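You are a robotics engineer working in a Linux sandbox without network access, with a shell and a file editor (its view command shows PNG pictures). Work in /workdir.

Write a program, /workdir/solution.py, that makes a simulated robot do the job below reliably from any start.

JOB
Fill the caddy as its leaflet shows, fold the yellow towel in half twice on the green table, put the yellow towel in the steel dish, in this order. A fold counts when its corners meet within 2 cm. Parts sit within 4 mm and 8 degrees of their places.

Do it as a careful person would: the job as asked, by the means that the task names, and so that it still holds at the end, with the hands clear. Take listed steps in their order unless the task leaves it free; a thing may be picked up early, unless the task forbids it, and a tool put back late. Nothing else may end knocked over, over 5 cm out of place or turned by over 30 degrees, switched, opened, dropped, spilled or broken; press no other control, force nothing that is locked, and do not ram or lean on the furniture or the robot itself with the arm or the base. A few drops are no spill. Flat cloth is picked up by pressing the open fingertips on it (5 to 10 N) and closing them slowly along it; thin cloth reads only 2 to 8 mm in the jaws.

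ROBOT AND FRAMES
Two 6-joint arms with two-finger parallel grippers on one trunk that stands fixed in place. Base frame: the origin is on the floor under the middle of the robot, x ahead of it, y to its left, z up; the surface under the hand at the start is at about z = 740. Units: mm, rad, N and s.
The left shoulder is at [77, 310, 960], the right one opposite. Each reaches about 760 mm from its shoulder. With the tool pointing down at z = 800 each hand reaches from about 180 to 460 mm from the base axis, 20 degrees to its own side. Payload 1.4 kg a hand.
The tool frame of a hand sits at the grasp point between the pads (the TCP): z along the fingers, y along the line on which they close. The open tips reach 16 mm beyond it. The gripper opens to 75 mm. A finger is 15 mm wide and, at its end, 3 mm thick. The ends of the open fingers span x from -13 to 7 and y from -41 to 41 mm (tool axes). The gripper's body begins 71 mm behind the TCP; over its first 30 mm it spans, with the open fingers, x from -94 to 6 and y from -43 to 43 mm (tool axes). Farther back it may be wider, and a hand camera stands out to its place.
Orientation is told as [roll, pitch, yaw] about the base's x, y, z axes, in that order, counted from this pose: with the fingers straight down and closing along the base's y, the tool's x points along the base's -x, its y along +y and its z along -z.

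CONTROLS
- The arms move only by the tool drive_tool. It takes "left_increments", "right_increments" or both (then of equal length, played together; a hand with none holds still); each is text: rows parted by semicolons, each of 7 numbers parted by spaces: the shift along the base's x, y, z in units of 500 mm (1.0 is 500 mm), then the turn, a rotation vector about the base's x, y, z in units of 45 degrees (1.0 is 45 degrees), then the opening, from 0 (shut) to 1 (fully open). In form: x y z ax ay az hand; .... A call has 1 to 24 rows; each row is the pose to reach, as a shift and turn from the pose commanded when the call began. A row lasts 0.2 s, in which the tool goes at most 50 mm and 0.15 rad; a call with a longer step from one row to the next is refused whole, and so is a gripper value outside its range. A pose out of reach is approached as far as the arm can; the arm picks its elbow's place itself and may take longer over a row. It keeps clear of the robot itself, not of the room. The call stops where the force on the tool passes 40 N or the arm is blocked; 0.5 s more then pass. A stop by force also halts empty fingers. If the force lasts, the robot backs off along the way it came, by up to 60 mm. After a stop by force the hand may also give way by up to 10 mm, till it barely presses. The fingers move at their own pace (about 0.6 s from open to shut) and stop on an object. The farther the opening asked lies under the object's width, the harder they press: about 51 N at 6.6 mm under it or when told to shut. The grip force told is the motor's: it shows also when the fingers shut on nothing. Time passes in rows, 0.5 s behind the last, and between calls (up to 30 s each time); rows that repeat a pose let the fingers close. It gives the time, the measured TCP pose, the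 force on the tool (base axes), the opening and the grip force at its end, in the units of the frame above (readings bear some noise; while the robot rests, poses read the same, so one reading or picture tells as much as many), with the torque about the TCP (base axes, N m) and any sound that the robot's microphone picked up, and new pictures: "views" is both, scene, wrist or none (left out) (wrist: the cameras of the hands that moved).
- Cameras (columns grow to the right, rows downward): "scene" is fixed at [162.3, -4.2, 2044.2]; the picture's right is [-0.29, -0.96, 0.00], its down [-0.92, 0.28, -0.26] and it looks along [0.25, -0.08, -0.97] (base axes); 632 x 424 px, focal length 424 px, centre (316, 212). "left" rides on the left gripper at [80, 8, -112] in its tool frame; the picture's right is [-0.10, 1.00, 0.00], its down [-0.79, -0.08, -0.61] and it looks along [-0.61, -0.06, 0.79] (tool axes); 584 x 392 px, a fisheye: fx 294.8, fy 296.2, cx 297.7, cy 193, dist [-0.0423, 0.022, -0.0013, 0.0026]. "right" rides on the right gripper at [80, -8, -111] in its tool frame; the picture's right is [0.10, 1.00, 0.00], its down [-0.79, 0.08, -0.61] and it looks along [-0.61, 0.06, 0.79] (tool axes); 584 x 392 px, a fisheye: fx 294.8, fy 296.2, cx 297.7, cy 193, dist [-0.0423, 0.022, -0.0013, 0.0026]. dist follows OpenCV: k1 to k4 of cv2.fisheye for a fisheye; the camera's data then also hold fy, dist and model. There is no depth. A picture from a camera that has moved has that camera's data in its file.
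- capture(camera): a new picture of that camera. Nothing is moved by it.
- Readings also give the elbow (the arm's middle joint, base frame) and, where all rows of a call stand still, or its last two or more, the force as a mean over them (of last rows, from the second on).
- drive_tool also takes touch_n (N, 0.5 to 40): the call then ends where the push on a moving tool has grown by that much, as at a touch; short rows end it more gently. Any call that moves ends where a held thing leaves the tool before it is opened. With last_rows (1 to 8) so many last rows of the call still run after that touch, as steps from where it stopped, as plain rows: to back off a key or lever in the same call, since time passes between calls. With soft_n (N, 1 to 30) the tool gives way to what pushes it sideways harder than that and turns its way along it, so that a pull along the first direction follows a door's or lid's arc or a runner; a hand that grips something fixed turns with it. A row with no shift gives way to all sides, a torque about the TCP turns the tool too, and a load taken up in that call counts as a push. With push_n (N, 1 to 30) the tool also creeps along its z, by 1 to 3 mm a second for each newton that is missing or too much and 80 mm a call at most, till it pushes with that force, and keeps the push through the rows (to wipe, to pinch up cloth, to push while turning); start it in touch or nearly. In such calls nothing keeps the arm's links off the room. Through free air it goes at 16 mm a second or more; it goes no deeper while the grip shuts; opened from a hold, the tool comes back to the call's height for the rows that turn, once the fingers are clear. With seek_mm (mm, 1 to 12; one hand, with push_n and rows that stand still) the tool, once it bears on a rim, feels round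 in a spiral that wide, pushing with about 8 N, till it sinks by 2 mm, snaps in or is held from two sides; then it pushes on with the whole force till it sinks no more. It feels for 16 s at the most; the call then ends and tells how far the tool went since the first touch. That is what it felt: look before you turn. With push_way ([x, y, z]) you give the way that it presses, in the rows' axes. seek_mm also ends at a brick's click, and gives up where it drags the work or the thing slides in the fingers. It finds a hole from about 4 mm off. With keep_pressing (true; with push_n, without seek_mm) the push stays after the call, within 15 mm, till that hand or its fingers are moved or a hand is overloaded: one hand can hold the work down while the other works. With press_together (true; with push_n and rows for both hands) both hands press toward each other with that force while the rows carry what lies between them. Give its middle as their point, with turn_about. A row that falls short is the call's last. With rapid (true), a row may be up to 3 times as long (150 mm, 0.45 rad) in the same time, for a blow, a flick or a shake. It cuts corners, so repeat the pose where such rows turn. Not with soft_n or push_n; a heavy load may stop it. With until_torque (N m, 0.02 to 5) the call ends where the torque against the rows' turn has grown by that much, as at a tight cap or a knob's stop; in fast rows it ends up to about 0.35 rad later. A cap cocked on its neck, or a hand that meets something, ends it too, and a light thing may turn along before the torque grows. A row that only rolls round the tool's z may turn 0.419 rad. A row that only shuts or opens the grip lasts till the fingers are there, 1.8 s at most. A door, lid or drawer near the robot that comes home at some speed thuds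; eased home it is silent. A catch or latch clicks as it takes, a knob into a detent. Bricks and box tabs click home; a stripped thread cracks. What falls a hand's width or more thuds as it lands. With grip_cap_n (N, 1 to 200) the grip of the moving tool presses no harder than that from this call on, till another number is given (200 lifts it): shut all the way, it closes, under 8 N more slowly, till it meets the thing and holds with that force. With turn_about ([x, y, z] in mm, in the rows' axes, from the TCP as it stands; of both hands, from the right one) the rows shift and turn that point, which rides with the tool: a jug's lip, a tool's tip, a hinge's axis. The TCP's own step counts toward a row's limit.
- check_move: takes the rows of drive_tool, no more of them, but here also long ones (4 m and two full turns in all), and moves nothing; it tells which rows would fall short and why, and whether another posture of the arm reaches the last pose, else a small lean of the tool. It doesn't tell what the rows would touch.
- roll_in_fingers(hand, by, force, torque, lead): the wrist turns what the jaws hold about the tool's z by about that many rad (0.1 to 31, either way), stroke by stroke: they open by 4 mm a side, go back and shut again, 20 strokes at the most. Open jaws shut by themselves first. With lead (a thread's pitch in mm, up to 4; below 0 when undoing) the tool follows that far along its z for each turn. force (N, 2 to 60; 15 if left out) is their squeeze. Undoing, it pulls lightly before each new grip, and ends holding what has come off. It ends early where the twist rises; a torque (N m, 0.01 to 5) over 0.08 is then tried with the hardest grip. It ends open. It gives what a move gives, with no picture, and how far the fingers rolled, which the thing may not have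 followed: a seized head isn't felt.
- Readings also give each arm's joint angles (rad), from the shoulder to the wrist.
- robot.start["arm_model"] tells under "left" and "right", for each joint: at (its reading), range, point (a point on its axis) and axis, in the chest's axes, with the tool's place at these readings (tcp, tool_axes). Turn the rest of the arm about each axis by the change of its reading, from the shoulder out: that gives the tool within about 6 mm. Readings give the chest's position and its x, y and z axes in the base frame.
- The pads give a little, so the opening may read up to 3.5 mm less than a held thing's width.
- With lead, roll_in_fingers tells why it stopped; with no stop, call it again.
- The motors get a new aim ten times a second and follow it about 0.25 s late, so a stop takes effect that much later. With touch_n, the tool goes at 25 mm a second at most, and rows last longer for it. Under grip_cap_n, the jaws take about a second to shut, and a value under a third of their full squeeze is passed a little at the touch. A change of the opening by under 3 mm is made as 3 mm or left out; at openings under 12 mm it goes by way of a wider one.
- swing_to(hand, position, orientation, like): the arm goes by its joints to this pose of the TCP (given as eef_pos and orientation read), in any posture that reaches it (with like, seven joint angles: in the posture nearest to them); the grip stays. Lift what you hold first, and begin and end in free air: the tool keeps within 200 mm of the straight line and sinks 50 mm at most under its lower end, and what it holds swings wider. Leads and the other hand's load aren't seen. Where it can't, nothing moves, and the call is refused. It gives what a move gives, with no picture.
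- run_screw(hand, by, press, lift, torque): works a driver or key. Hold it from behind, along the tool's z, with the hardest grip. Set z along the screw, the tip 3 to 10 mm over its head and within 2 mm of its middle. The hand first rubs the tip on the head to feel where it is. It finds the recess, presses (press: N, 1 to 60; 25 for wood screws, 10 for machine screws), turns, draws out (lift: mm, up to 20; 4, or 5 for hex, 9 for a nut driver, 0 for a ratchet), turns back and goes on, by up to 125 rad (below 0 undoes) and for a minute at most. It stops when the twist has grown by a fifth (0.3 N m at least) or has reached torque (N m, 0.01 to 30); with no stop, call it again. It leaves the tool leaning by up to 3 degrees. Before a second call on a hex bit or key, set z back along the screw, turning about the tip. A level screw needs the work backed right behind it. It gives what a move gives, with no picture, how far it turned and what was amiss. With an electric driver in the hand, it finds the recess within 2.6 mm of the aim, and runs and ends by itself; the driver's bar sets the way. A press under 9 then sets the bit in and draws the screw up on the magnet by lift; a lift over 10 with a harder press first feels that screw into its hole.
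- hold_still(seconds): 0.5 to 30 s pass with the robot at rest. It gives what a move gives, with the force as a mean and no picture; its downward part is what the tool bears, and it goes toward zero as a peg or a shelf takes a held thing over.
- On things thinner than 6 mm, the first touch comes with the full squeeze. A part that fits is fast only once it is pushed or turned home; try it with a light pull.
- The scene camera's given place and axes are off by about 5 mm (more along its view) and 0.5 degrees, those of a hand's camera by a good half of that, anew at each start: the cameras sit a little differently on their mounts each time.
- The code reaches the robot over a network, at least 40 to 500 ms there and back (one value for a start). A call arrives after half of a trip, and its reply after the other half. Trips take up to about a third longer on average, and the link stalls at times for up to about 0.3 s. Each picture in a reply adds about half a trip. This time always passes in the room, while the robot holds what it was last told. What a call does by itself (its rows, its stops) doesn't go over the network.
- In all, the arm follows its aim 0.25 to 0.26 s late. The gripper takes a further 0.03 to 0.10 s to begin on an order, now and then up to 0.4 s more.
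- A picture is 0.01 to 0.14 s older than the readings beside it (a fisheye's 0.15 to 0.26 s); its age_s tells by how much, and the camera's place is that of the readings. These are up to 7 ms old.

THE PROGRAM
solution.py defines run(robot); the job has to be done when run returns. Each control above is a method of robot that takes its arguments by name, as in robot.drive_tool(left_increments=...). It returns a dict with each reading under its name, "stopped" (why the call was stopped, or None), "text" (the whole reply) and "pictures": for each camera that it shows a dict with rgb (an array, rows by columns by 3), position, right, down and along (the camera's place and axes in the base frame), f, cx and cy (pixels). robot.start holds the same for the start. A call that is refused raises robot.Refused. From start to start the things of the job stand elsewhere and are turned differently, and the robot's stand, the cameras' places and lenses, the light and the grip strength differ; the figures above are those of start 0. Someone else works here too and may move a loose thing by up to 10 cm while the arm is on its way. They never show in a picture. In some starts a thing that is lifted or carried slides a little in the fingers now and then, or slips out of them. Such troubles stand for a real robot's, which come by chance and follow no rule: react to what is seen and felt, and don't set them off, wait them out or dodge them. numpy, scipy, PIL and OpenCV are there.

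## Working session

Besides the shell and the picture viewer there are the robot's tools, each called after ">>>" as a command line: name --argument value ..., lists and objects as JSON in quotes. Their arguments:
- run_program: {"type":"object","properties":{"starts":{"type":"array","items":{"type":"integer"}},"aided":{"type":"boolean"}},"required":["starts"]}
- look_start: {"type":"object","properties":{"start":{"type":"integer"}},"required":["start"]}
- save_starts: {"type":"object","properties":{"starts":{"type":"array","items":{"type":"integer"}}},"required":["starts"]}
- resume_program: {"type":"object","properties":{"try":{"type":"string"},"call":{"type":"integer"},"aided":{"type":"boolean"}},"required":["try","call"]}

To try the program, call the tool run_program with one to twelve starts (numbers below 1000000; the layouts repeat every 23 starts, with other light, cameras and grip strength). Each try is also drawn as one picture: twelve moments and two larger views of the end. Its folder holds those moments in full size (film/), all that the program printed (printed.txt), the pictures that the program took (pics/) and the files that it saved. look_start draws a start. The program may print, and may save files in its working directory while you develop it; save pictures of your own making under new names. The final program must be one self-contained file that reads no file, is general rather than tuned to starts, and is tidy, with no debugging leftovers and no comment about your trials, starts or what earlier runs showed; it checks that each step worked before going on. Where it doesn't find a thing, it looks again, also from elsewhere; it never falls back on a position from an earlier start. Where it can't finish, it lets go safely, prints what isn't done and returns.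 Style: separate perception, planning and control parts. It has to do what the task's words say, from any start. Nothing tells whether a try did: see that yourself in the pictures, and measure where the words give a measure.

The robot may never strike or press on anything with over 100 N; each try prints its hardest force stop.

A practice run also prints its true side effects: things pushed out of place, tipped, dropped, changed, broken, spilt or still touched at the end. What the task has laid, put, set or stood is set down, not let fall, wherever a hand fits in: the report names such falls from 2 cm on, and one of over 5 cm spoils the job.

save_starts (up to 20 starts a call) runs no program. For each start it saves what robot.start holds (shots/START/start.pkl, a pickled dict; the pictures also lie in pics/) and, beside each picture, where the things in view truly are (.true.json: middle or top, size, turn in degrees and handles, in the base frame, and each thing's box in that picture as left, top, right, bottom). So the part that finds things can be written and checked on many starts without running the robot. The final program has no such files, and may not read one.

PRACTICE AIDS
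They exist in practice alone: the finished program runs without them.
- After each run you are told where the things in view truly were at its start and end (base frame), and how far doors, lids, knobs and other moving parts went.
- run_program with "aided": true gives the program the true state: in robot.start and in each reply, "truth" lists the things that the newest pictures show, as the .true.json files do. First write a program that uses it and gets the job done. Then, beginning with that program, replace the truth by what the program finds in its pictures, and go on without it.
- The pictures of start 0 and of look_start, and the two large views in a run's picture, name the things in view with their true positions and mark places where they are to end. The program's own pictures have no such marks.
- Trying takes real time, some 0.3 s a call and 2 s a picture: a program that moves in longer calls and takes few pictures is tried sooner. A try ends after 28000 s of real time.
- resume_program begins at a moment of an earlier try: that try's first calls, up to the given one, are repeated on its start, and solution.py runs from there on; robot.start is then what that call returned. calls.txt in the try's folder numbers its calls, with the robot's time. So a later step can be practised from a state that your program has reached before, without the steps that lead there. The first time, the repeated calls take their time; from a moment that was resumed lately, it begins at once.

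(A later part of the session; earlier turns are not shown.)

```bash
cd /workdir; cat src/f_rig.py src/g_moves.py src/x2.py src/x1.py src/dev.py
```

```text
from e_cloth import *  # build: drop

# ======================================================================================
# Control: the arms, moved in true poses
# ======================================================================================
MOST_ROWS = 24
JOINT_STIFFNESS = 1000.0 * np.array([80.0, 80.0, 80.0, 10.0, 10.0, 10.0])


class Arm:
    """One arm's latest readings and the pose that it was last told to take."""

    def __init__(self, side, start):
        self.side = side
        self.kinematics = Kinematics(start["arm_model"][side], np.array(start["chest position"], float))
        self.take(start)
        self.aim, self.opening = self.read, FULL_OPENING
        self.aim_is_exact = True
        self.nominal_mount = self.read.inverse() @ Camera(start["pictures"][side]).pose

    def take(self, reply):
        def reading(name):
            return np.array(reply[f"{self.side}_{name}"], float)

        turn = Rotation.from_euler("xyz", reading("orientation")).as_matrix()
        self.read = Pose(reading("eef_pos"), turn @ FINGERS_DOWN)
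        self.q = reading("joint angles")[list(Kinematics.MOVING)]
        self.force = reading("mean force" if f"{self.side}_mean force" in reply else "wrist_force")
        self.width = float(reading("grip_width"))

    def give(self, pose, force, point):
        """How far the command must lie beyond `pose` for the hand to exert `force` at `point`."""
        q = self.kinematics.inverse(pose)[0]
        tool, points, axes = self.kinematics.chain(q)
        torques = np.cross(axes, point - points) @ force
        return tool.twist_to(self.kinematics.forward(q + torques / JOINT_STIFFNESS))


class Rig:
    """Drives the robot: turns true poses into rows, follows the commands and takes pictures."""

    def __init__(self, robot):
        self.robot = robot
        self.arms = {side: Arm(side, robot.start) for side in SIDES}
        self.kinematics = {side: arm.kinematics for side, arm in self.arms.items()}
        self.calibration = Calibration(self.kinematics)
        self.reply, self.at_rest = robot.start, True
        for side, arm in self.arms.items():
            view = View(side, robot.start["pictures"][side], arm.read, arm.q, arm.width)
            self.calibration.mounts[side] = measure_mount([view], arm.nominal_mount)

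    def hand(self, side):
        """Where the hand truly is."""
        return self.calibration.true_tool(side, self.arms[side].read, self.arms[side].q)

    def drive(self, paths, openings=None, **options):
        """Play commanded poses (and openings in mm) row by row; tells whether all rows ran."""
        openings = openings or {}
        count = max(len(rows) for rows in (*paths.values(), *openings.values()))
        for first in range(0, count, MOST_ROWS):
            arguments = {}
            for side in {*paths, *openings}:
                arm = self.arms[side]
                path, widths = paths.get(side, [arm.aim]), openings.get(side, [arm.opening])
                rows = []
                for k in range(first, min(count, first + MOST_ROWS)):
                    pose, width = path[min(k, len(path) - 1)], widths[min(k, len(widths) - 1)]
                    twist = arm.aim.twist_to(pose)
                    numbers = [*twist[:3] / 500, *twist[3:] / (math.pi / 4), np.clip(width / FULL_OPENING, 0, 1)]
                    rows.append(" ".join(f"{number:.5f}" for number in numbers))
                arguments[f"{side}_increments"] = "; ".join(rows)
                arm.aim, arm.opening = pose, width
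            self.take(self.robot.drive_tool(views="none", **arguments, **options))
            if self.reply["stopped"] is not None or "out of reach" in self.reply["text"]:
                for side in {*paths, *openings}:
                    self.arms[side].aim, self.arms[side].aim_is_exact = self.arms[side].read, False
                return False
        return True

    def renew_aim(self, side):
        """In free air, give the arm its aim anew if a call that ended early has left that in doubt."""
        arm = self.arms[side]
        if arm.aim_is_exact:
            return
        angles = Rotation.from_matrix(arm.aim.R @ FINGERS_DOWN.T).as_euler("xyz")
        note('renew', side, arm.aim.twist_to(arm.read) * [1, 1, 1, 57, 57, 57])
        try:
            self.take(self.robot.swing_to(hand=side, position=arm.aim.p.tolist(), orientation=angles.tolist(),
                                          like=[float(angle) for angle in self.reply[f"{side}_joint angles"]]))
        except self.robot.Refused as refusal:
            note('refused', refusal)
            return
        note('renewed', side, arm.aim.twist_to(arm.read) * [1, 1, 1, 57, 57, 57], self.reply['stopped'])
        arm.aim_is_exact = self.reply["stopped"] is None

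    def take(self, reply):
        self.reply, self.at_rest = reply, False
        for arm in self.arms.values():
            arm.take(reply)

    def follow(self, ways, step=45.0, turn=0.13, rest=1, openings=None, **options):
        """Move the hands through true poses on straight lines; all hands pass their n-th pose together."""
        paths = {side: [] for side in ways}
        for k in range(max(len(way) for way in ways.values())):
            legs = {}
            for side, way in ways.items():
                start = paths[side][-1] if paths[side] else self.arms[side].aim
                legs[side] = (start, self.calibration.reading_for(side, way[min(k, len(way) - 1)]))
            count = max(len(straight(start, end, step, turn)) for start, end in legs.values())
            for side, (start, end) in legs.items():
                paths[side] += [start.toward(end, (n + 1) / count) for n in range(count)]
        return self.drive({side: path + path[-1:] * rest for side, path in paths.items()}, openings, **options)

    def move(self, side, *way, opening=None, **options):
        return self.follow({side: way}, openings=None if opening is None else {side: [opening]}, **options)

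    def play(self, side, poses, openings=None):
        """Move the hand through true poses, one a row."""
        path = [self.calibration.reading_for(side, pose) for pose in poses]
        return self.drive({side: straight(self.arms[side].aim, path[0]) + path[1:]}, openings and {side: openings})

    def nudge(self, twists, step=20.0, rest=1, **options):
        """Shift the commands by these twists, whatever they were."""
        paths = {side: straight(self.arms[side].aim, self.arms[side].aim.nudged(twist), step, 0.1)
                 for side, twist in twists.items()}
        return self.drive({side: path + path[-1:] * rest for side, path in paths.items()}, **options)

    def settle(self, goals, tolerance=0.6, rounds=3):
        """Correct the commands until the hands rest at these true poses."""
        for _ in range(rounds):
            misses = {side: self.hand(side).twist_to(goal) for side, goal in goals.items()}
            misses = {side: miss for side, miss in misses.items()
                      if max(np.linalg.norm(miss[:3]), 60 * np.linalg.norm(miss[3:])) > tolerance}
            if not misses or not self.nudge(misses):
                break

    def grip(self, openings, rows=4, **options):
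        """Bring the fingers to these openings (mm) evenly over so many rows."""
        ramps = {side: list(np.linspace(self.arms[side].opening, width, rows + 1)[1:])
                 for side, width in openings.items()}
        return self.drive({}, ramps, **options)

    def picture(self, side):
        """A new view from the resting hand, placed by the arm's model."""
        if not self.at_rest:
            self.take(self.robot.hold_still(seconds=0.5))
            self.at_rest = True
        arm = self.arms[side]
        picture = self.robot.capture(camera=side)["pictures"][side]
        read = Camera(picture).pose @ arm.nominal_mount.inverse()
        view = View(side, picture, read, arm.kinematics.inverse(read)[0], arm.width)
        view.mask_hand(self.calibration.mounts[side])
        self.calibration.place(view)
        return view
from f_rig import *  # build: drop

# Hand poses (x, y, z, yaw, tilt) from which the cameras together see all of the table that the arms reach.
STATIONS = {"left": [(280, 230, 960, -0.15, -0.05), (400, 130, 1000, -0.35, 0.15), (450, 170, 1010, -0.15, 0.45),
                     (460, 400, 1010, 0.1, 0.35), (330, 450, 970, 0.3, 0.05)],
            "right": [(280, -570, 970, -0.6, 0.05), (400, -520, 1010, -0.3, 0.3), (460, -300, 1010, 0.0, 0.45),
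                      (410, -130, 1000, 0.2, 0.2), (260, -110, 960, 0.6, 0.0)]}
STATION_SHIFTS = ((0.0, 0.0, 0.0), (-25.0, 45.0, 25.0), (-10.0, -45.0, -15.0))


class Trouble(Exception):
    """A step did not go as planned; whoever asked for it may look again and retry."""


class Load:
    """A part in a hand, at `grip` in the tool frame."""

    def __init__(self, name, grip):
        self.name, self.shape, self.grip = name, SHAPES[name], grip

    def balls(self):
        balls = self.shape.balls()
        return np.column_stack([self.grip.to_world(balls[:, :3]), balls[:, 3]])

    def solid(self, hand):
        return Solid(self.shape, hand @ self.grip)


class Operator:
    """Planned moves and looks, shared by the steps of the job."""

    def __init__(self, robot):
        self.rig = Rig(robot)
        self.calibration = self.rig.calibration
        self.scene = Scene(self.calibration)
        self.space = Space(self.scene)
        self.loads = {side: None for side in SIDES}
        self.surveys = 0

    def note_arms(self):
        for side in SIDES:
            self.space.note_arm(side, self.rig.hand(side), self.rig.arms[side].opening)

    def go(self, side, goal, opening=None, ignore=(), lift=0.0, again=True):
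        """Take the hand to a true pose through free air, after lifting it straight up by `lift`."""
        self.note_arms()
        width, load = max(self.rig.arms[side].width, opening or 0.0), self.loads[side]
        start = self.rig.hand(side).shifted(lift * UP)
        way = self.space.route(side, start, goal, width, load and load.balls(), ignore)
        if way is None:
            raise Trouble(f"the {side} hand has no free way")
        first = straight(self.rig.hand(side), start, 20.0) + [start] if lift else []
        if not self.rig.move(side, *first, *way, opening=opening, step=49.5, turn=0.148):
            note('cut', self.rig.reply['text'][:260])
            if again and self.rig.reply["stopped"] is None:
                return self.go(side, goal, opening, ignore, again=False)
            raise Trouble(f"the {side} hand was stopped on its way")
        if goal.p[2] > TABLE_Z + 150.0:
            self.rig.renew_aim(side)
        self.rig.settle({side: goal}, 9.0, 1)
        if np.linalg.norm(self.rig.hand(side).p - goal.p) > 15.0:
            raise Trouble(f"the {side} hand has not arrived")

    def rise(self, side, height):
        """Lift the hand by up to this much, as straight as its reach allows."""
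        hand = self.rig.hand(side)
        for rise in np.arange(height, 0.0, -10.0):
            goal = self.space.lifted(side, hand, hand.p[2] + rise)
            if goal is not None and np.linalg.norm((goal.p - hand.p)[:2]) < 0.4 * rise:
                self.rig.move(side, goal, step=20.0)
                return

    def rest_pose(self, side):
        sign = 1.0 if side == "left" else -1.0
        return Pose((260.0, sign * 520.0, 960.0), hand_axes(sign * 0.8, 0.1))

    def park(self, side):
        if np.linalg.norm(self.rig.hand(side).p - self.rest_pose(side).p) > 30.0:
            self.go(side, self.rest_pose(side))

    def look(self, side, expect_caddy=False):
        """A view from the hand, placed exactly; the scene learns from it."""
        view = self.rig.picture(side)
        held = [load.solid(self.rig.hand(hand)) for hand, load in self.loads.items() if load]
        view.shows_caddy = self.scene.align(view, held)
        if view.shows_caddy is False and expect_caddy:
            view.shows_caddy = self.scene.find_caddy([view], held)
        self.scene.check_parts(view, held)
        return view

    def view(self, side, points, heights, avoid=(), expect_caddy=False):
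        """Move the open hand to where its camera shows the points, and look."""
        self.note_arms()
        pose = self.space.viewpoint(side, np.atleast_2d(points), heights, self.rig.hand(side), avoid)
        if pose is None:
            raise Trouble(f"the {side} hand has no place to look from")
        self.go(side, pose, None if self.loads[side] else FULL_OPENING)
        return self.look(side, expect_caddy)

    def survey(self):
        """Look over the whole table with both hands, from other places each time, and find everything anew."""
        views, shift = [], STATION_SHIFTS[self.surveys % len(STATION_SHIFTS)]
        self.surveys += 1
        for side in SIDES if self.scene.things else ():
            self.park(side)
        for stations in zip(*STATIONS.values()):
            goals = {side: Pose(np.add(station[:3], shift), hand_axes(*station[3:]))
                     for side, station in zip(STATIONS, stations)}
            ways = {side: self.space.sweep(side, self.rig.hand(side), goal) for side, goal in goals.items()}
            self.rig.follow(ways, 49.5, 0.148, rest=2, openings={side: [FULL_OPENING] for side in SIDES})
            views += [self.rig.picture(side) for side in SIDES]
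        self.scene.take_in(views, [load.name for load in self.loads.values() if load])
"""dev-only: towel experiments"""
from i_towel import *
from x1 import ticket,save,resume,tow
import dev,pickle,os,traceback
def top(op,M,tag):
    c=np.array(op.rig.robot.truth['yellow towel']['own_corners']); n=op.rig.robot.n
    im=np.nan_to_num(M.rgb).clip(0,255).astype(np.uint8)[::-1,::-1,::-1].copy(); px=lambda q:(int(M.grid.shape[1]-1-M.grid.cells(q)[1]),int(M.grid.shape[0]-1-M.grid.cells(q)[0]))
    for i,q in enumerate(c): cv2.circle(im,px(q),1,(0,0,255),-1); cv2.putText(im,str(i),(px(q)[0]+(-12,4,4,-12)[i],px(q)[1]+(12,-3,12,-3)[i]),0,.35,(0,0,255),1)
    for q in M.corners()[:5] if tag!='rect' else (): cv2.putText(im,'%.1f'%q.flaw,(px(q.point-30*q.inward)[0]-10,px(q.point-30*q.inward)[1]+4),0,.4,(255,255,255),1)
    o=px(M.middle) if M.area else (130,130); o=np.clip(o,130,M.grid.shape[0]-130); cv2.imwrite(f'top_{n:03d}_{tag}.png',im[o[1]-130:o[1]+130,o[0]-130:o[0]+130]); pickle.dump((M.grid,M.rgb,M.quality,M.bare,c),open(f'map_{n:03d}.pkl','wb'))
def stack(c,yaw=0.):
    """corner offsets in a frame of this yaw, lowest first"""
    c=np.array(c); i=lambda v:str(np.round(v).astype(int).tolist()).replace(' ',''); R=rot_z(-yaw)
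    if distance.pdist(c[:,:2]).max()<120:
        k=np.argsort(c[:,2]); c=c[k]; return 'four '+''.join(map(str,k))+i(c[0])+' '+' '.join(i(R@(q-c[0])) for q in c[1:])+' max %.0f'%distance.pdist(c[:,:2]).max()
    out=[]
    for pair in sorted(((0,1),(2,3)),key=lambda p:-(R@c[p[0]])[1]):
        a,b=sorted(c[list(pair)],key=lambda q:q[2]); out.append(i(a)+i(R@(b-a)))
    return 'pairs '+' '.join(out)
class Dev(TowelWork):
    yaw=0.; film=False
    def corners(s): return s.rig.robot.truth['yellow towel']['own_corners']
    def st(s): return stack(s.corners(),s.yaw)
    def log(s,tag,shoot=True):
        if shoot:
            for k in SIDES: s.rig.picture(k)
        t=s.rig.robot.truth['yellow towel']
        note(tag,s.st(),'' if t['call']==s.rig.robot.n else 'OLD','tips',*[s.rig.hand(k).to_world(19*UP).round() for k in s.holds])
    def log_map(s,M,tag,*more):
        top(s.operator,M,tag); note(tag,s.st() if tag=='rect' else np.array(s.corners()).astype(int)[:,:2].tolist(),*more)
    def lift(s,site): s.yaw=bearing(site.R[:,0]); super().lift(site)
    def watch(s,p):
        P=s.planner.hand_at('left',at_height(p,900),-math.pi/2+.3,lean=True)
        try: s.operator.go('left',Pose(P.p,hand_axes(-math.pi/2+.3,.75)),75.)
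        except Exception as e: note('nowatch',e)
def first(T,rounds=8):
    op=T.operator
    for k in range(rounds):
        try:
            M=T.map_towel(T.scene.things['towel'].middle); T.log_map(M,'hems',[(h.left.point[:2],h.right.point[:2],round(h.flaw,1),h.flat) for h in M.hems(T.left_at)])
            line=T.spread(M) and T.fold_once()
            if line:
                F=T.measure(line.to_world((96,0,0)),T.yaw); print('f1',op.rig.robot.n,T.st()); save(op,'f1',F); return F
        except Trouble as e: print('TROUBLE',e,op.rig.robot.n); note('TROUBLE',e); T.let_go()
    raise Trouble('no fold')
def refold(T,F):
    T.take_top(F); line=T.fold_once(); F=T.measure(line.to_world((96,0,0)),T.yaw); print('f1',T.rig.robot.n,T.st()); save(T.operator,'f1r',F); return F
def second(T,F):
    T.film=True
    T.yaw=bearing(F.frame.R[:,0])-math.pi/2; T.take_side(F); T.log('both'); line=T.fold_again()
    F=T.measure(line.to_world((-70,0,0)),T.yaw); print('f2',T.rig.robot.n,T.st()); save(T.operator,'f2',F); return F
def third(T,F,*how):
    T.yaw=bearing(F.frame.R[:,0]); T.stow(F,*how); T.yaw=-math.pi/2; F=T.measure(T.scene.things['dish'].pose.p,T.yaw,750.); print('dish',how,T.st())
def guard(T,f):
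    try: f()
    except Trouble as e: print('TROUBLE',e,T.rig.robot.n,T.st()); note('TROUBLE',e)
def main(robot,*how):
    robot=dev.Recorder(robot); op=Operator(robot); op.survey(); work=CaddyWork(op); note('lost',op.scene.lost,'V',how)
    ok=work.fill(); print('filled',ok,robot.n)
    if not ok: return
    T=Dev(op); y=T.planner.caddy_berth()
    if y>op.calibration.caddy.p[1]: print('slid',work.slide_to(y))
    save(op,'caddy'); guard(T,lambda:third(T,second(T,first(T)),*how))
"""dev-only: aided experiment helpers (2)"""
from h_caddy import *
import dev, pickle, time, os, types
np.set_printoptions(precision=1,suppress=True,linewidth=170)
def ticket(path='/workdir/w/ticket'):
    k=0
    while True:
        try: os.close(os.open(f'{path}_{k}',os.O_CREAT|os.O_EXCL)); return k
        except FileExistsError: k+=1
def fresh(robot,run,call):
    """an Operator for a resumed try without a pickled state"""
    L=dev.load(f'/workdir/runs/{run}/log.pkl'); robot=dev.Recorder(robot); robot.n=call
    op=Operator(types.SimpleNamespace(start=L[0][3])); rig=op.rig; rig.robot=robot
    for n,name,kw,r in L[1:call+1]:
        if name!='drive_tool': continue
        rig.take(r)
        for s in SIDES:
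            if f'{s}_increments' in kw:
                row=np.array(kw[f'{s}_increments'].split(';')[-1].split(),float); a=rig.arms[s]
                a.aim=a.read if (r['stopped'] or 'out of reach' in r['text']) else a.aim.nudged(np.r_[row[:3]*500,row[3:6]*math.pi/4]); a.opening=row[6]*75
    for l in L[:call+1]:
        for t in l[3].get('truth',[]) or []: robot.truth[t['name']]=dict(t,call=l[0])
    return op
def save(op,tag,*more):
    r=op.rig.robot; op.rig.robot=None; pickle.dump((op,r.n,r.truth,*more),open(f'state_{tag}.pkl','wb')); op.rig.robot=r; note('saved',tag)
def resume(robot,path):
    op,n,truth,*more=pickle.load(open(path,'rb')); r=op.rig.robot=dev.Recorder(robot); r.truth.update({**truth,**r.truth}); r.n=n; return (op,*more)
def tow(op,tag=''):
    r=op.rig.robot; t=r.truth['yellow towel']; c=np.array(t['own_corners'])
    note(tag,'corners',c.astype(int).tolist(),'open',t['lies_open'],'top',t['top_z'],'' if t['call']==r.n else 'OLD',{k:v for k,v in t.items() if k not in('name','centre','corners','top_z','own_corners','lies_open','box','call')} or ''); return c
def reach(op,side,p,yaw=None,tilt=0.0,rise=0,lean=False):
    az=op.space.kinematics[side].azimuth(p); yaw=az if yaw is None else yaw
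    for t in np.arange(tilt,1.3,0.05):
        R=rot(-t*heading(az+math.pi/2))@hand_axes(yaw) if lean else hand_axes(yaw,t*np.sign(math.cos(yaw-az)))
        P=tip_pose(p,R)
        if op.space.reaches(side,P) and op.space.reaches(side,P.shifted((0,0,rise))): return P
def pinch(op,poses,opening=40,force=6,rows=6,lift=25,shot=()):
    rig=op.rig
    for k,P in poses.items(): op.go(k,P.shifted((0,0,45)),opening,ignore=('towel',))
    rig.follow({k:[P.shifted((0,0,8))] for k,P in poses.items()},step=25); rig.settle({k:P.shifted((0,0,8)) for k,P in poses.items()},1.0,2)
    up={k:rig.arms[k].aim for k in poses}; f0={k:rig.arms[k].force for k in poses}
    rig.nudge({k:np.array([0,0,-8,0,0,0])+rig.arms[k].give(P,-force*UP,P.to_world((0,0,16))) for k,P in poses.items()},step=10,rest=2)
    for k,P in poses.items(): note(k,'press dev',P.twist_to(rig.hand(k))[:3],'f',rig.arms[k].force-f0[k],'tilt',round(math.degrees(math.acos(min(1,-P.R[2,2])))))
    for k in shot: rig.picture(k)
    if not rig.grip({k:0 for k in poses},rows): note('cut',rig.reply['stopped'][:70]); rig.grip({k:0 for k in poses},2)
    rig.drive({k:straight(rig.arms[k].aim,up[k].shifted((0,0,lift-8)),12,.1)+[up[k].shifted((0,0,lift-8))] for k in poses})
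    for k in poses: note(k,'width',rig.arms[k].width)
    for k in shot: rig.picture(k)
    return {k:rig.arms[k].width>1.0 for k in poses}
def release(op,sides,opening=40,lift=60):
    op.rig.grip({k:opening for k in sides},3); op.rig.follow({k:[op.space.lifted(k,op.rig.hand(k),op.rig.hand(k).p[2]+lift)] for k in sides},step=25)
"""Development-only helpers (recording)."""
import pickle, cv2, numpy as np, time
class Recorder:
    def __init__(self, robot):
        self._r = robot; self.Refused = robot.Refused; self.start = robot.start; self.n = 0
        self.f = open('log.pkl', 'wb'); self._save('start', {}, robot.start); self.last = robot.start; self.truth = {}
        self._truth(robot.start); REC[0] = self
    def _truth(self, r):
        t = r.get('truth')
        if t:
            for th in (t['things'] if isinstance(t, dict) else t):
                self.truth[th['name']] = dict(th, call=self.n)
    def _save(self, name, kw, r):
        r = dict(r); r['pictures'] = {c: dict(p, rgb=cv2.imencode('.png', p['rgb'])[1]) for c, p in r.get('pictures', {}).items()}
        pickle.dump((self.n, name, kw, r), self.f); self.f.flush()
    def __getattr__(self, name):
        fn = getattr(self._r, name)
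        def call(**kw):
            self.n += 1
            r = fn(**kw); self._save(name, kw, r); self._truth(r); self.last = r
            return r
        return call
def load(path, decode=True):
    out = []
    with open(path, 'rb') as f:
        while True:
            try: n, name, kw, r = pickle.load(f)
            except (EOFError, pickle.UnpicklingError): break
            if decode:
                for p in r['pictures'].values(): p['rgb'] = cv2.imdecode(p['rgb'], 1)
            out.append((n, name, kw, r))
    return out
REC=[None]
def note(*a):
    np.set_printoptions(precision=1,suppress=True,linewidth=170)
    with open('dbg.txt','a') as f: print(REC[0].n if REC[0] else '',*[round(float(x),2) if isinstance(x,(float,np.floating)) else x for x in a],file=f)
```

```bash
cd /workdir; cat src/h_caddy.py
```

```text
from g_moves import *  # build: drop

# ======================================================================================
# Control: filling the caddy
# ======================================================================================
HOVER = 12.0


def rocked(hand, pivot, heights, angles):
    """Poses that lift the hand by these heights while it rocks round a point by these angles.

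    The rocking keeps every joint sliding, so that friction does not hold the hand off its line.
    """
    about = Pose(pivot, np.eye(3))
    return [Pose(pivot + height * UP, rot(angle * heading(1.3 * k))) @ about.inverse() @ hand
            for k, (height, angle) in enumerate(zip(heights, angles))]


class CaddyWork:
    """Puts the parts into the caddy one by one, watching each from the pick to its seat."""

    def __init__(self, operator):
        self.operator, self.rig, self.scene, self.space = operator, operator.rig, operator.scene, operator.space
        self.planner = TransferPlanner(self.space)

    def foot(self, side):
        return (self.rig.hand(side) @ self.operator.loads[side].grip).p

    def holds(self, side, name):
        return abs(self.rig.arms[side].width - grip_width(name) + 2.0) < (9.0 if name == "brush" else 5.0)

    def locate(self, name, surveys):
        """Look for a part that is not where it was: round its last place first, then all over the table."""
        scene, last = self.scene, self.scene.things.get(name)
        if last is not None:
            points = last.pose.p + Grid((-90.0, -90.0), (90.0, 90.0), 90.0).points(0.0).reshape(-1, 3)
            views = []
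            for side in sorted(SIDES, key=lambda side: np.linalg.norm(self.rig.kinematics[side].base - last.pose.p)):
                try:
                    self.operator.park(other(side))
                    views.append(self.operator.view(side, points, (260.0, 330.0)))
                except Trouble:
                    continue
                if scene.find_part(name, views, scene.free_feet(views, last.pose.p, 170.0)):
                    return
        for _ in range(surveys):
            self.operator.survey()
            if name not in scene.lost:
                return

    def pick(self, side, name, stop):
        rig, scene, planned = self.rig, self.scene, self.scene.things[name]
        self.operator.park(other(side))
        self.operator.go(side, stop.above, stop.opening)
        view = self.operator.look(side)
        part, share = fit_part([view], scene.things[name], on_level(4.0, 1.0, 0.005), scene.hidden(name, "towel"))
        note('sight', name, share, part.pose.p, planned.pose.p, view.shows_caddy)
        if share < 0.4:
            scene.lost.add(name)
            raise Trouble(f"the {name} is not where it was")
        scene.things[name] = part
        above, goal = (view.slack @ pose.shifted(part.pose.p - planned.pose.p) for pose in (stop.above, stop.pose))
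        if np.linalg.norm(part.pose.p - planned.pose.p) > 8.0 or scene.lost or self.space.clearance(
                side, view.slack.inverse() @ goal, stop.opening, ignore=(name, "towel", "bowl", "arm")) < 0.5:
            raise Trouble(f"things have been moved near the {name}")
        if np.linalg.norm((above.p - rig.hand(side).p)[:2]) > 3.0:
            rig.move(side, above)
        steps = straight(above, goal, 14.0)
        rig.play(side, steps[:-1] + rocked(goal, goal.p, np.linspace(4.0, 0.0, 7), np.linspace(0.03, 0.0, 7)))
        miss = goal.twist_to(rig.hand(side))[:3]
        if np.linalg.norm(miss) > 5.0:
            scene.lost.add(name)
            raise Trouble(f"the fingers have not got round the {name}")
        rig.drive({}, {side: [grip_width(name) + 3.0, grip_width(name) - 3.0, 0.0, 0.0]})
        note('gripped', name, rig.arms[side].width, miss)
        if not self.holds(side, name):
            rig.grip({side: stop.opening}, 2)
            scene.lost.add(name)
            raise Trouble(f"the fingers have missed the {name}")
        grip = rig.hand(side).inverse() @ view.slack @ scene.things.pop(name).pose
        self.operator.loads[side] = Load(name, grip.shifted((0.0, -grip.to_world(GRIPS[name][1] * UP)[1], 0.0)))
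        self.measure_grip(side, self.operator.look(side), 0.3)

    def measure_grip(self, side, view, slide=0.6):
        """Measure how the part sits in the fingers, in which it may have slid."""
        load = self.operator.loads[side]
        part = load.solid(view.tool)
        lever = np.eye(6)
        lever[:3, 3:] = -skew(part.pose.p - view.tool.to_world((0.0, 0.0, 8.0)))
        axes = np.kron(np.eye(2), np.column_stack([np.cross(view.tool.R[:, 1], UP), view.tool.R[:, 1], UP]))
        fits = []
        for scale, handicap in ((1.0, 0.0), (3.0, 0.06), (8.0, 0.1)):
            spread = np.diag(np.square([1.2 * scale, 0.8, slide * scale, 0.008, 0.018 * scale, 1e-4]))
            fitted, share = fit_part([view], part, lever @ axes @ spread @ axes.T @ lever.T, hidden_by([]),
                                     (3.0 * scale, 1.5 * scale + 2.0, 3.0, 2.0))
            note('  grip', scale, share, axes.T @ part.pose.twist_to(fitted.pose) * [1, 1, 1, 57, 57, 57], view.shows_caddy)
            fits.append((share - handicap, fitted))
            if share > 0.8 and scale == 1.0:
                break
        share, fitted = max(fits, key=lambda fit: fit[0])
        if share > 0.3:
            load.grip = view.tool.inverse() @ fitted.pose

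    def upright(self, side, foot):
        """The hand's pose, turned as it is now, that holds its part upright with the foot at this point."""
        grip = self.operator.loads[side].grip
        part = self.rig.hand(side) @ grip
        return Pose(foot, rot(np.cross(part.R[:, 2], UP)) @ part.R) @ grip.inverse()

    def check_load(self, side):
        """Make sure that the part is still in the fingers."""
        load = self.operator.loads[side]
        if not self.holds(side, load.name):
            self.scene.things[load.name] = Solid.standing(load.shape, self.foot(side))
            self.scene.lost.add(load.name)
            self.operator.loads[side] = None
            raise Trouble(f"the {load.name} has slipped out of the fingers")

    def enter(self, side, name, mouth, depth, offset):
        """Lower the part by sight through the mouth of its seat and `depth` farther; tells whether it went in."""
        rig = self.rig
        view = self.operator.look(side, expect_caddy=True)
        self.check_load(side)
        self.measure_grip(side, view)
        middle = view.slack.to_world(at_height(self.scene.seat(name).p, mouth)) + offset
        note('hover', name, self.foot(side) - middle, view.shows_caddy)
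        if view.shows_caddy is False:
            self.scene.lost.add("caddy")
        if view.shows_caddy is False or np.linalg.norm((self.foot(side) - middle)[:2]) > 14.0:
            raise Trouble(f"the {name} is not over its seat")
        goal = self.upright(side, middle)
        heights = [HOVER - 2.0, 7.0, *np.linspace(5.0, -3.0, 14), -4.5, -6.0, -min(depth, 7.0) - 1.0]
        rig.play(side, rocked(goal, middle, heights, [0.02, *np.linspace(0.045, 0.0, 16), 0.0, 0.0]))
        self.scene.calibration.loosen_caddy(1.0)
        sunk = middle[2] - self.foot(side)[2]
        note('enter', name, self.foot(side) - middle, rig.arms[side].force)
        if depth > 7.0 and sunk > 3.0:
            heights = np.linspace(-8.0, -depth - (name != "soap"), 4 + int(depth / 8))
            rig.play(side, rocked(goal, middle, [*heights, heights[-1]], np.linspace(0.02, 0.0, len(heights) + 1)))
            sunk = middle[2] - self.foot(side)[2]
            note('down', name, self.foot(side) - middle, rig.arms[side].force)
        if sunk > depth - (2.5 if depth < 7.0 else 5.0):
            return True
        rig.play(side, rocked(goal, middle, np.linspace(-sunk, HOVER, 7), np.linspace(0.02, 0.0, 7)))
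        return False

    def release(self, side, stop, place):
        """Open the fingers with the arm at ease, go up, and see that the part is at its place."""
        rig, scene, name = self.rig, self.scene, self.operator.loads[side].name
        hand = rig.hand(side)
        rig.play(side, [hand] * 3, [stop.opening])
        if stop.shortfall:
            # The soap has left the fingers; narrowed, they cannot take the bowl along from within.
            rig.grip({side: stop.opening - 12.0}, 2)
        self.operator.loads[side] = None
        scene.things[name] = Solid(SHAPES[name], place)
        above = hand.shifted(stop.above.p - stop.pose.p)
        rig.play(side, straight(hand, above, 12.0) + [above])
        return self.operator.look(side)

    def check_seat(self, name, view, again=True):
        """Whether the view shows the part in its seat; if not, the scene takes it as loose."""
        scene, seated = self.scene, Solid(SHAPES[name], self.scene.seat(name))
        if name == "soap" and scene.shows_soap_in_bowl(view):
            return True
        hidden = scene.hidden(name, "towel", *(("bowl",) if name == "lid" else ()))
        tight = fit_part([view], seated, on_level(1.0, 1.0, 0.02), hidden, (4.0, 2.5, 2.0))
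        loose = fit_part([view], seated, on_level(5.0, 8.0, 0.1), hidden, (16.0, 8.0, 4.0, 2.5, 2.0))
        part, share = loose if loose[1] > tight[1] + 0.15 else tight
        miss = np.subtract(*(solid.pose.to_world(solid.shape.height / 2 * UP) for solid in (part, seated)))
        note('seated', name, tight[1], loose[1], miss, tilt_of(part.pose) * 57, view.shows_caddy)
        if share > 0.35 and math.hypot(*miss[:2], max(miss[2], 0.0)) < 3.5 and tilt_of(part.pose) < 0.1:
            return True
        if again:
            points = seated.pose.to_world([(x, y, 20.0) for x in (-50.0, 50.0) for y in (-50.0, 50.0)])
            return self.check_seat(name, self.operator.view(view.side, points, (220.0, 270.0), expect_caddy=True), False)
        del scene.seated[name]
        scene.things[name] = part
        if share <= 0.35:
            scene.lost.add(name)
        return False

    def put(self, side, name):
        scene, load = self.scene, self.operator.loads[side]
        stop = self.planner.place(side, name, load.grip)
        if stop is None:
            self.set_down(side, name)
            raise Trouble(f"the {name} has to be taken anew")
        seat = scene.seat(name).p[2] + stop.shortfall
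        mouth = CADDY_TOP if SEATS[name][0] == name else scene.seat("bowl").p[2] + SHAPES["bowl"].height
        lift = 25.0 if self.foot(side)[2] < CADDY_TOP + 5.0 else 0.0
        note('place', name, stop.shortfall, stop.opening, stop.merit)
        try:
            self.operator.go(side, stop.pose.shifted((mouth + HOVER - seat) * UP), lift=lift)
        finally:
            self.check_load(side)
        offsets = [np.zeros(3)] * 2 + [1.8 * heading(k * math.pi / 2) for k in (0, 2, 1, 3)]
        if not any(self.enter(side, name, mouth, mouth - seat, offset) for offset in offsets):
            self.set_down(side, name)
            raise Trouble(f"the {name} does not go into its seat")
        scene.seated[name] = seat_in_caddy(name)
        if not self.check_seat(name, self.release(side, stop, scene.seat(name))):
            raise Trouble(f"the {name} does not sit in its seat")

    def set_down(self, side, name):
        """Stand the part on a free spot of the table."""
        load = self.operator.loads[side]
        stop = self.planner.set_down(side, name, load.grip)
        if stop is None:
            raise Trouble(f"there is no place for the {name}")
        self.operator.go(side, stop.pose.shifted(HOVER * UP), lift=20.0 if self.foot(side)[2] < CADDY_TOP else 0.0)
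        self.check_load(side)
        view = self.operator.look(side)
        self.measure_grip(side, view)
        spot = view.slack.to_world((stop.pose @ load.grip).p)
        spot[2] = view.slack.to_world(at_height(spot, TABLE_Z))[2]
        goal = self.upright(side, spot)
        self.rig.play(side, rocked(goal, spot, np.linspace(HOVER - 3.0, -2.0, 8), np.linspace(0.02, 0.0, 8)))
        self.release(side, stop, Pose(at_height(self.foot(side), TABLE_Z), np.eye(3)))

    def pull_caddy(self, side, hand, shift):
        """Take the empty caddy by the wall at its end and slide it along the table."""
        rig, calibration = self.rig, self.scene.calibration
        planned = calibration.caddy
        self.operator.park(other(side))
        self.operator.go(side, hand.shifted(30.0 * UP), 42.0)
        view = self.operator.look(side, expect_caddy=True)
        hand = view.slack @ calibration.caddy @ planned.inverse() @ hand
        if np.linalg.norm((hand.p - rig.hand(side).p)[:2]) > 12.0:
            raise Trouble("the caddy has been moved")
        rig.play(side, rocked(hand, hand.p, np.linspace(26.0, 0.0, 9), np.linspace(0.03, 0.0, 9)))
        rig.grip({side: 0.0}, 4)
        start = rig.hand(side).p
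        note('pull', shift, rig.arms[side].width, hand.twist_to(rig.hand(side))[:3])
        if 14.0 < rig.arms[side].width < 27.0:
            rig.move(side, hand.shifted(shift + 1.5 * UP), step=6.0, rest=2)
            calibration.state[calibration.CADDY][:2] += (rig.hand(side).p - start)[:2]
        calibration.loosen_caddy(6.0)
        rig.play(side, [rig.hand(side)] * 3, [42.0])
        self.operator.rise(side, 50.0)
        self.operator.look(side, expect_caddy=True)
        note('pulled', calibration.state[calibration.CADDY])

    def make_room(self):
        """Slide the caddy out from under the robot's plate, if its holes lie too near that."""
        for _ in range(3):
            pull = self.planner.caddy_pull()
            if pull is None:
                return
            try:
                self.pull_caddy(*pull)
            except Trouble as trouble:
                print(f"Trying again: {trouble}.")

    def push_caddy(self, side, first, last):
        """Slide the filled caddy along the table with the open fingers, and find it at its new place."""
        rig, calibration = self.rig, self.scene.calibration
        planned = calibration.caddy
        self.operator.park(other(side))
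        self.operator.go(side, first.shifted(50.0 * UP), FULL_OPENING, ignore=("towel",))
        view = self.operator.look(side, expect_caddy=True)
        note('push', side, first.p, last.p, view.shows_caddy, calibration.caddy.p - planned.p)
        if np.linalg.norm(calibration.caddy.p - planned.p) > 8.0:
            raise Trouble("the caddy has been moved")
        rig.move(side, first, step=15.0)
        way = unit(last.p - first.p)
        rig.move(side, first.shifted(16.0 * way), step=6.0, rest=0)
        rig.move(side, last, step=11.0)
        rig.settle({side: last}, 4.0, 2)
        hand = rig.hand(side)
        moved = hand @ first.shifted(12.0 * way).inverse() @ planned
        calibration.state[calibration.CADDY] = (*moved.p[:2], bearing(moved.R[:, 0]))
        calibration.loosen_caddy(8.0)
        self.scene.follow_caddy()
        back = hand.shifted(-14.0 * way)
        rig.move(side, back, back.shifted(50.0 * UP), step=12.0)
        self.scene.lost.add("caddy")
        self.find_lost()
        note('pushed', moved.p, calibration.state[calibration.CADDY])

    def slide_to(self, y):
        """Slide the filled caddy sideways till its middle is at this y; tells whether it got there."""
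        for _ in range(5):
            if abs(self.scene.calibration.caddy.p[1] - y) < 15.0:
                return True
            push = self.planner.caddy_push(y)
            if push is None:
                break
            try:
                self.push_caddy(*push)
            except Trouble as trouble:
                print(f"Trying again: {trouble}.")
        return False

    def find_lost(self, wanted=None):
        """Look for the things that have gone from their places, and for the wanted part hardest."""
        if "caddy" in self.scene.lost:
            self.scene.lost.discard("caddy")
            side = next((side for side in SIDES if self.operator.loads[side]), "left")
            points = self.scene.calibration.caddy.to_world([(x, y, 0.0) for x in (-130, 0, 130) for y in (-80, 80)])
            self.operator.park(other(side))
            self.operator.view(side, points, (300.0, 350.0), expect_caddy=True)
        if any(self.operator.loads.values()):
            return
        if wanted is not None and wanted not in self.scene.things:
            self.scene.lost.add(wanted)
        for name in sorted(self.scene.lost):
            if name in self.scene.lost:
                self.locate(name, 2 if name == wanted else 1)
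        missing, self.scene.lost = self.scene.lost, set()
        if wanted in missing:
            raise Trouble(f"the {wanted} cannot be found")

    def install(self, name):
        """Bring the part into its seat; tells whether that worked."""
        failed = []
        for _ in range(7):
            side = next((side for side in SIDES if self.operator.loads[side]), None)
            try:
                self.find_lost(name)
                if side is None:
                    transfer = self.planner.transfer(name, failed)
                    if transfer is None:
                        self.scene.lost.add(name)
                        raise Trouble(f"no hand can take the {name}")
                    side = transfer.side
                    note('==', name, side, round(math.degrees(math.acos(-transfer.pick.pose.R[2, 2]))), self.rig.reply['t'])
                    self.pick(side, name, transfer.pick)
                self.put(side, name)
                return True
            except Trouble as trouble:
                note('TROUBLE', trouble)
                print(f"Trying again: {trouble}.")
                if side is not None:
                    failed.append(side)
                    self.operator.rise(side, 40.0)
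        return False

    def fill(self):
        self.make_room()
        return all(self.install(name) for name in SEATS)
```

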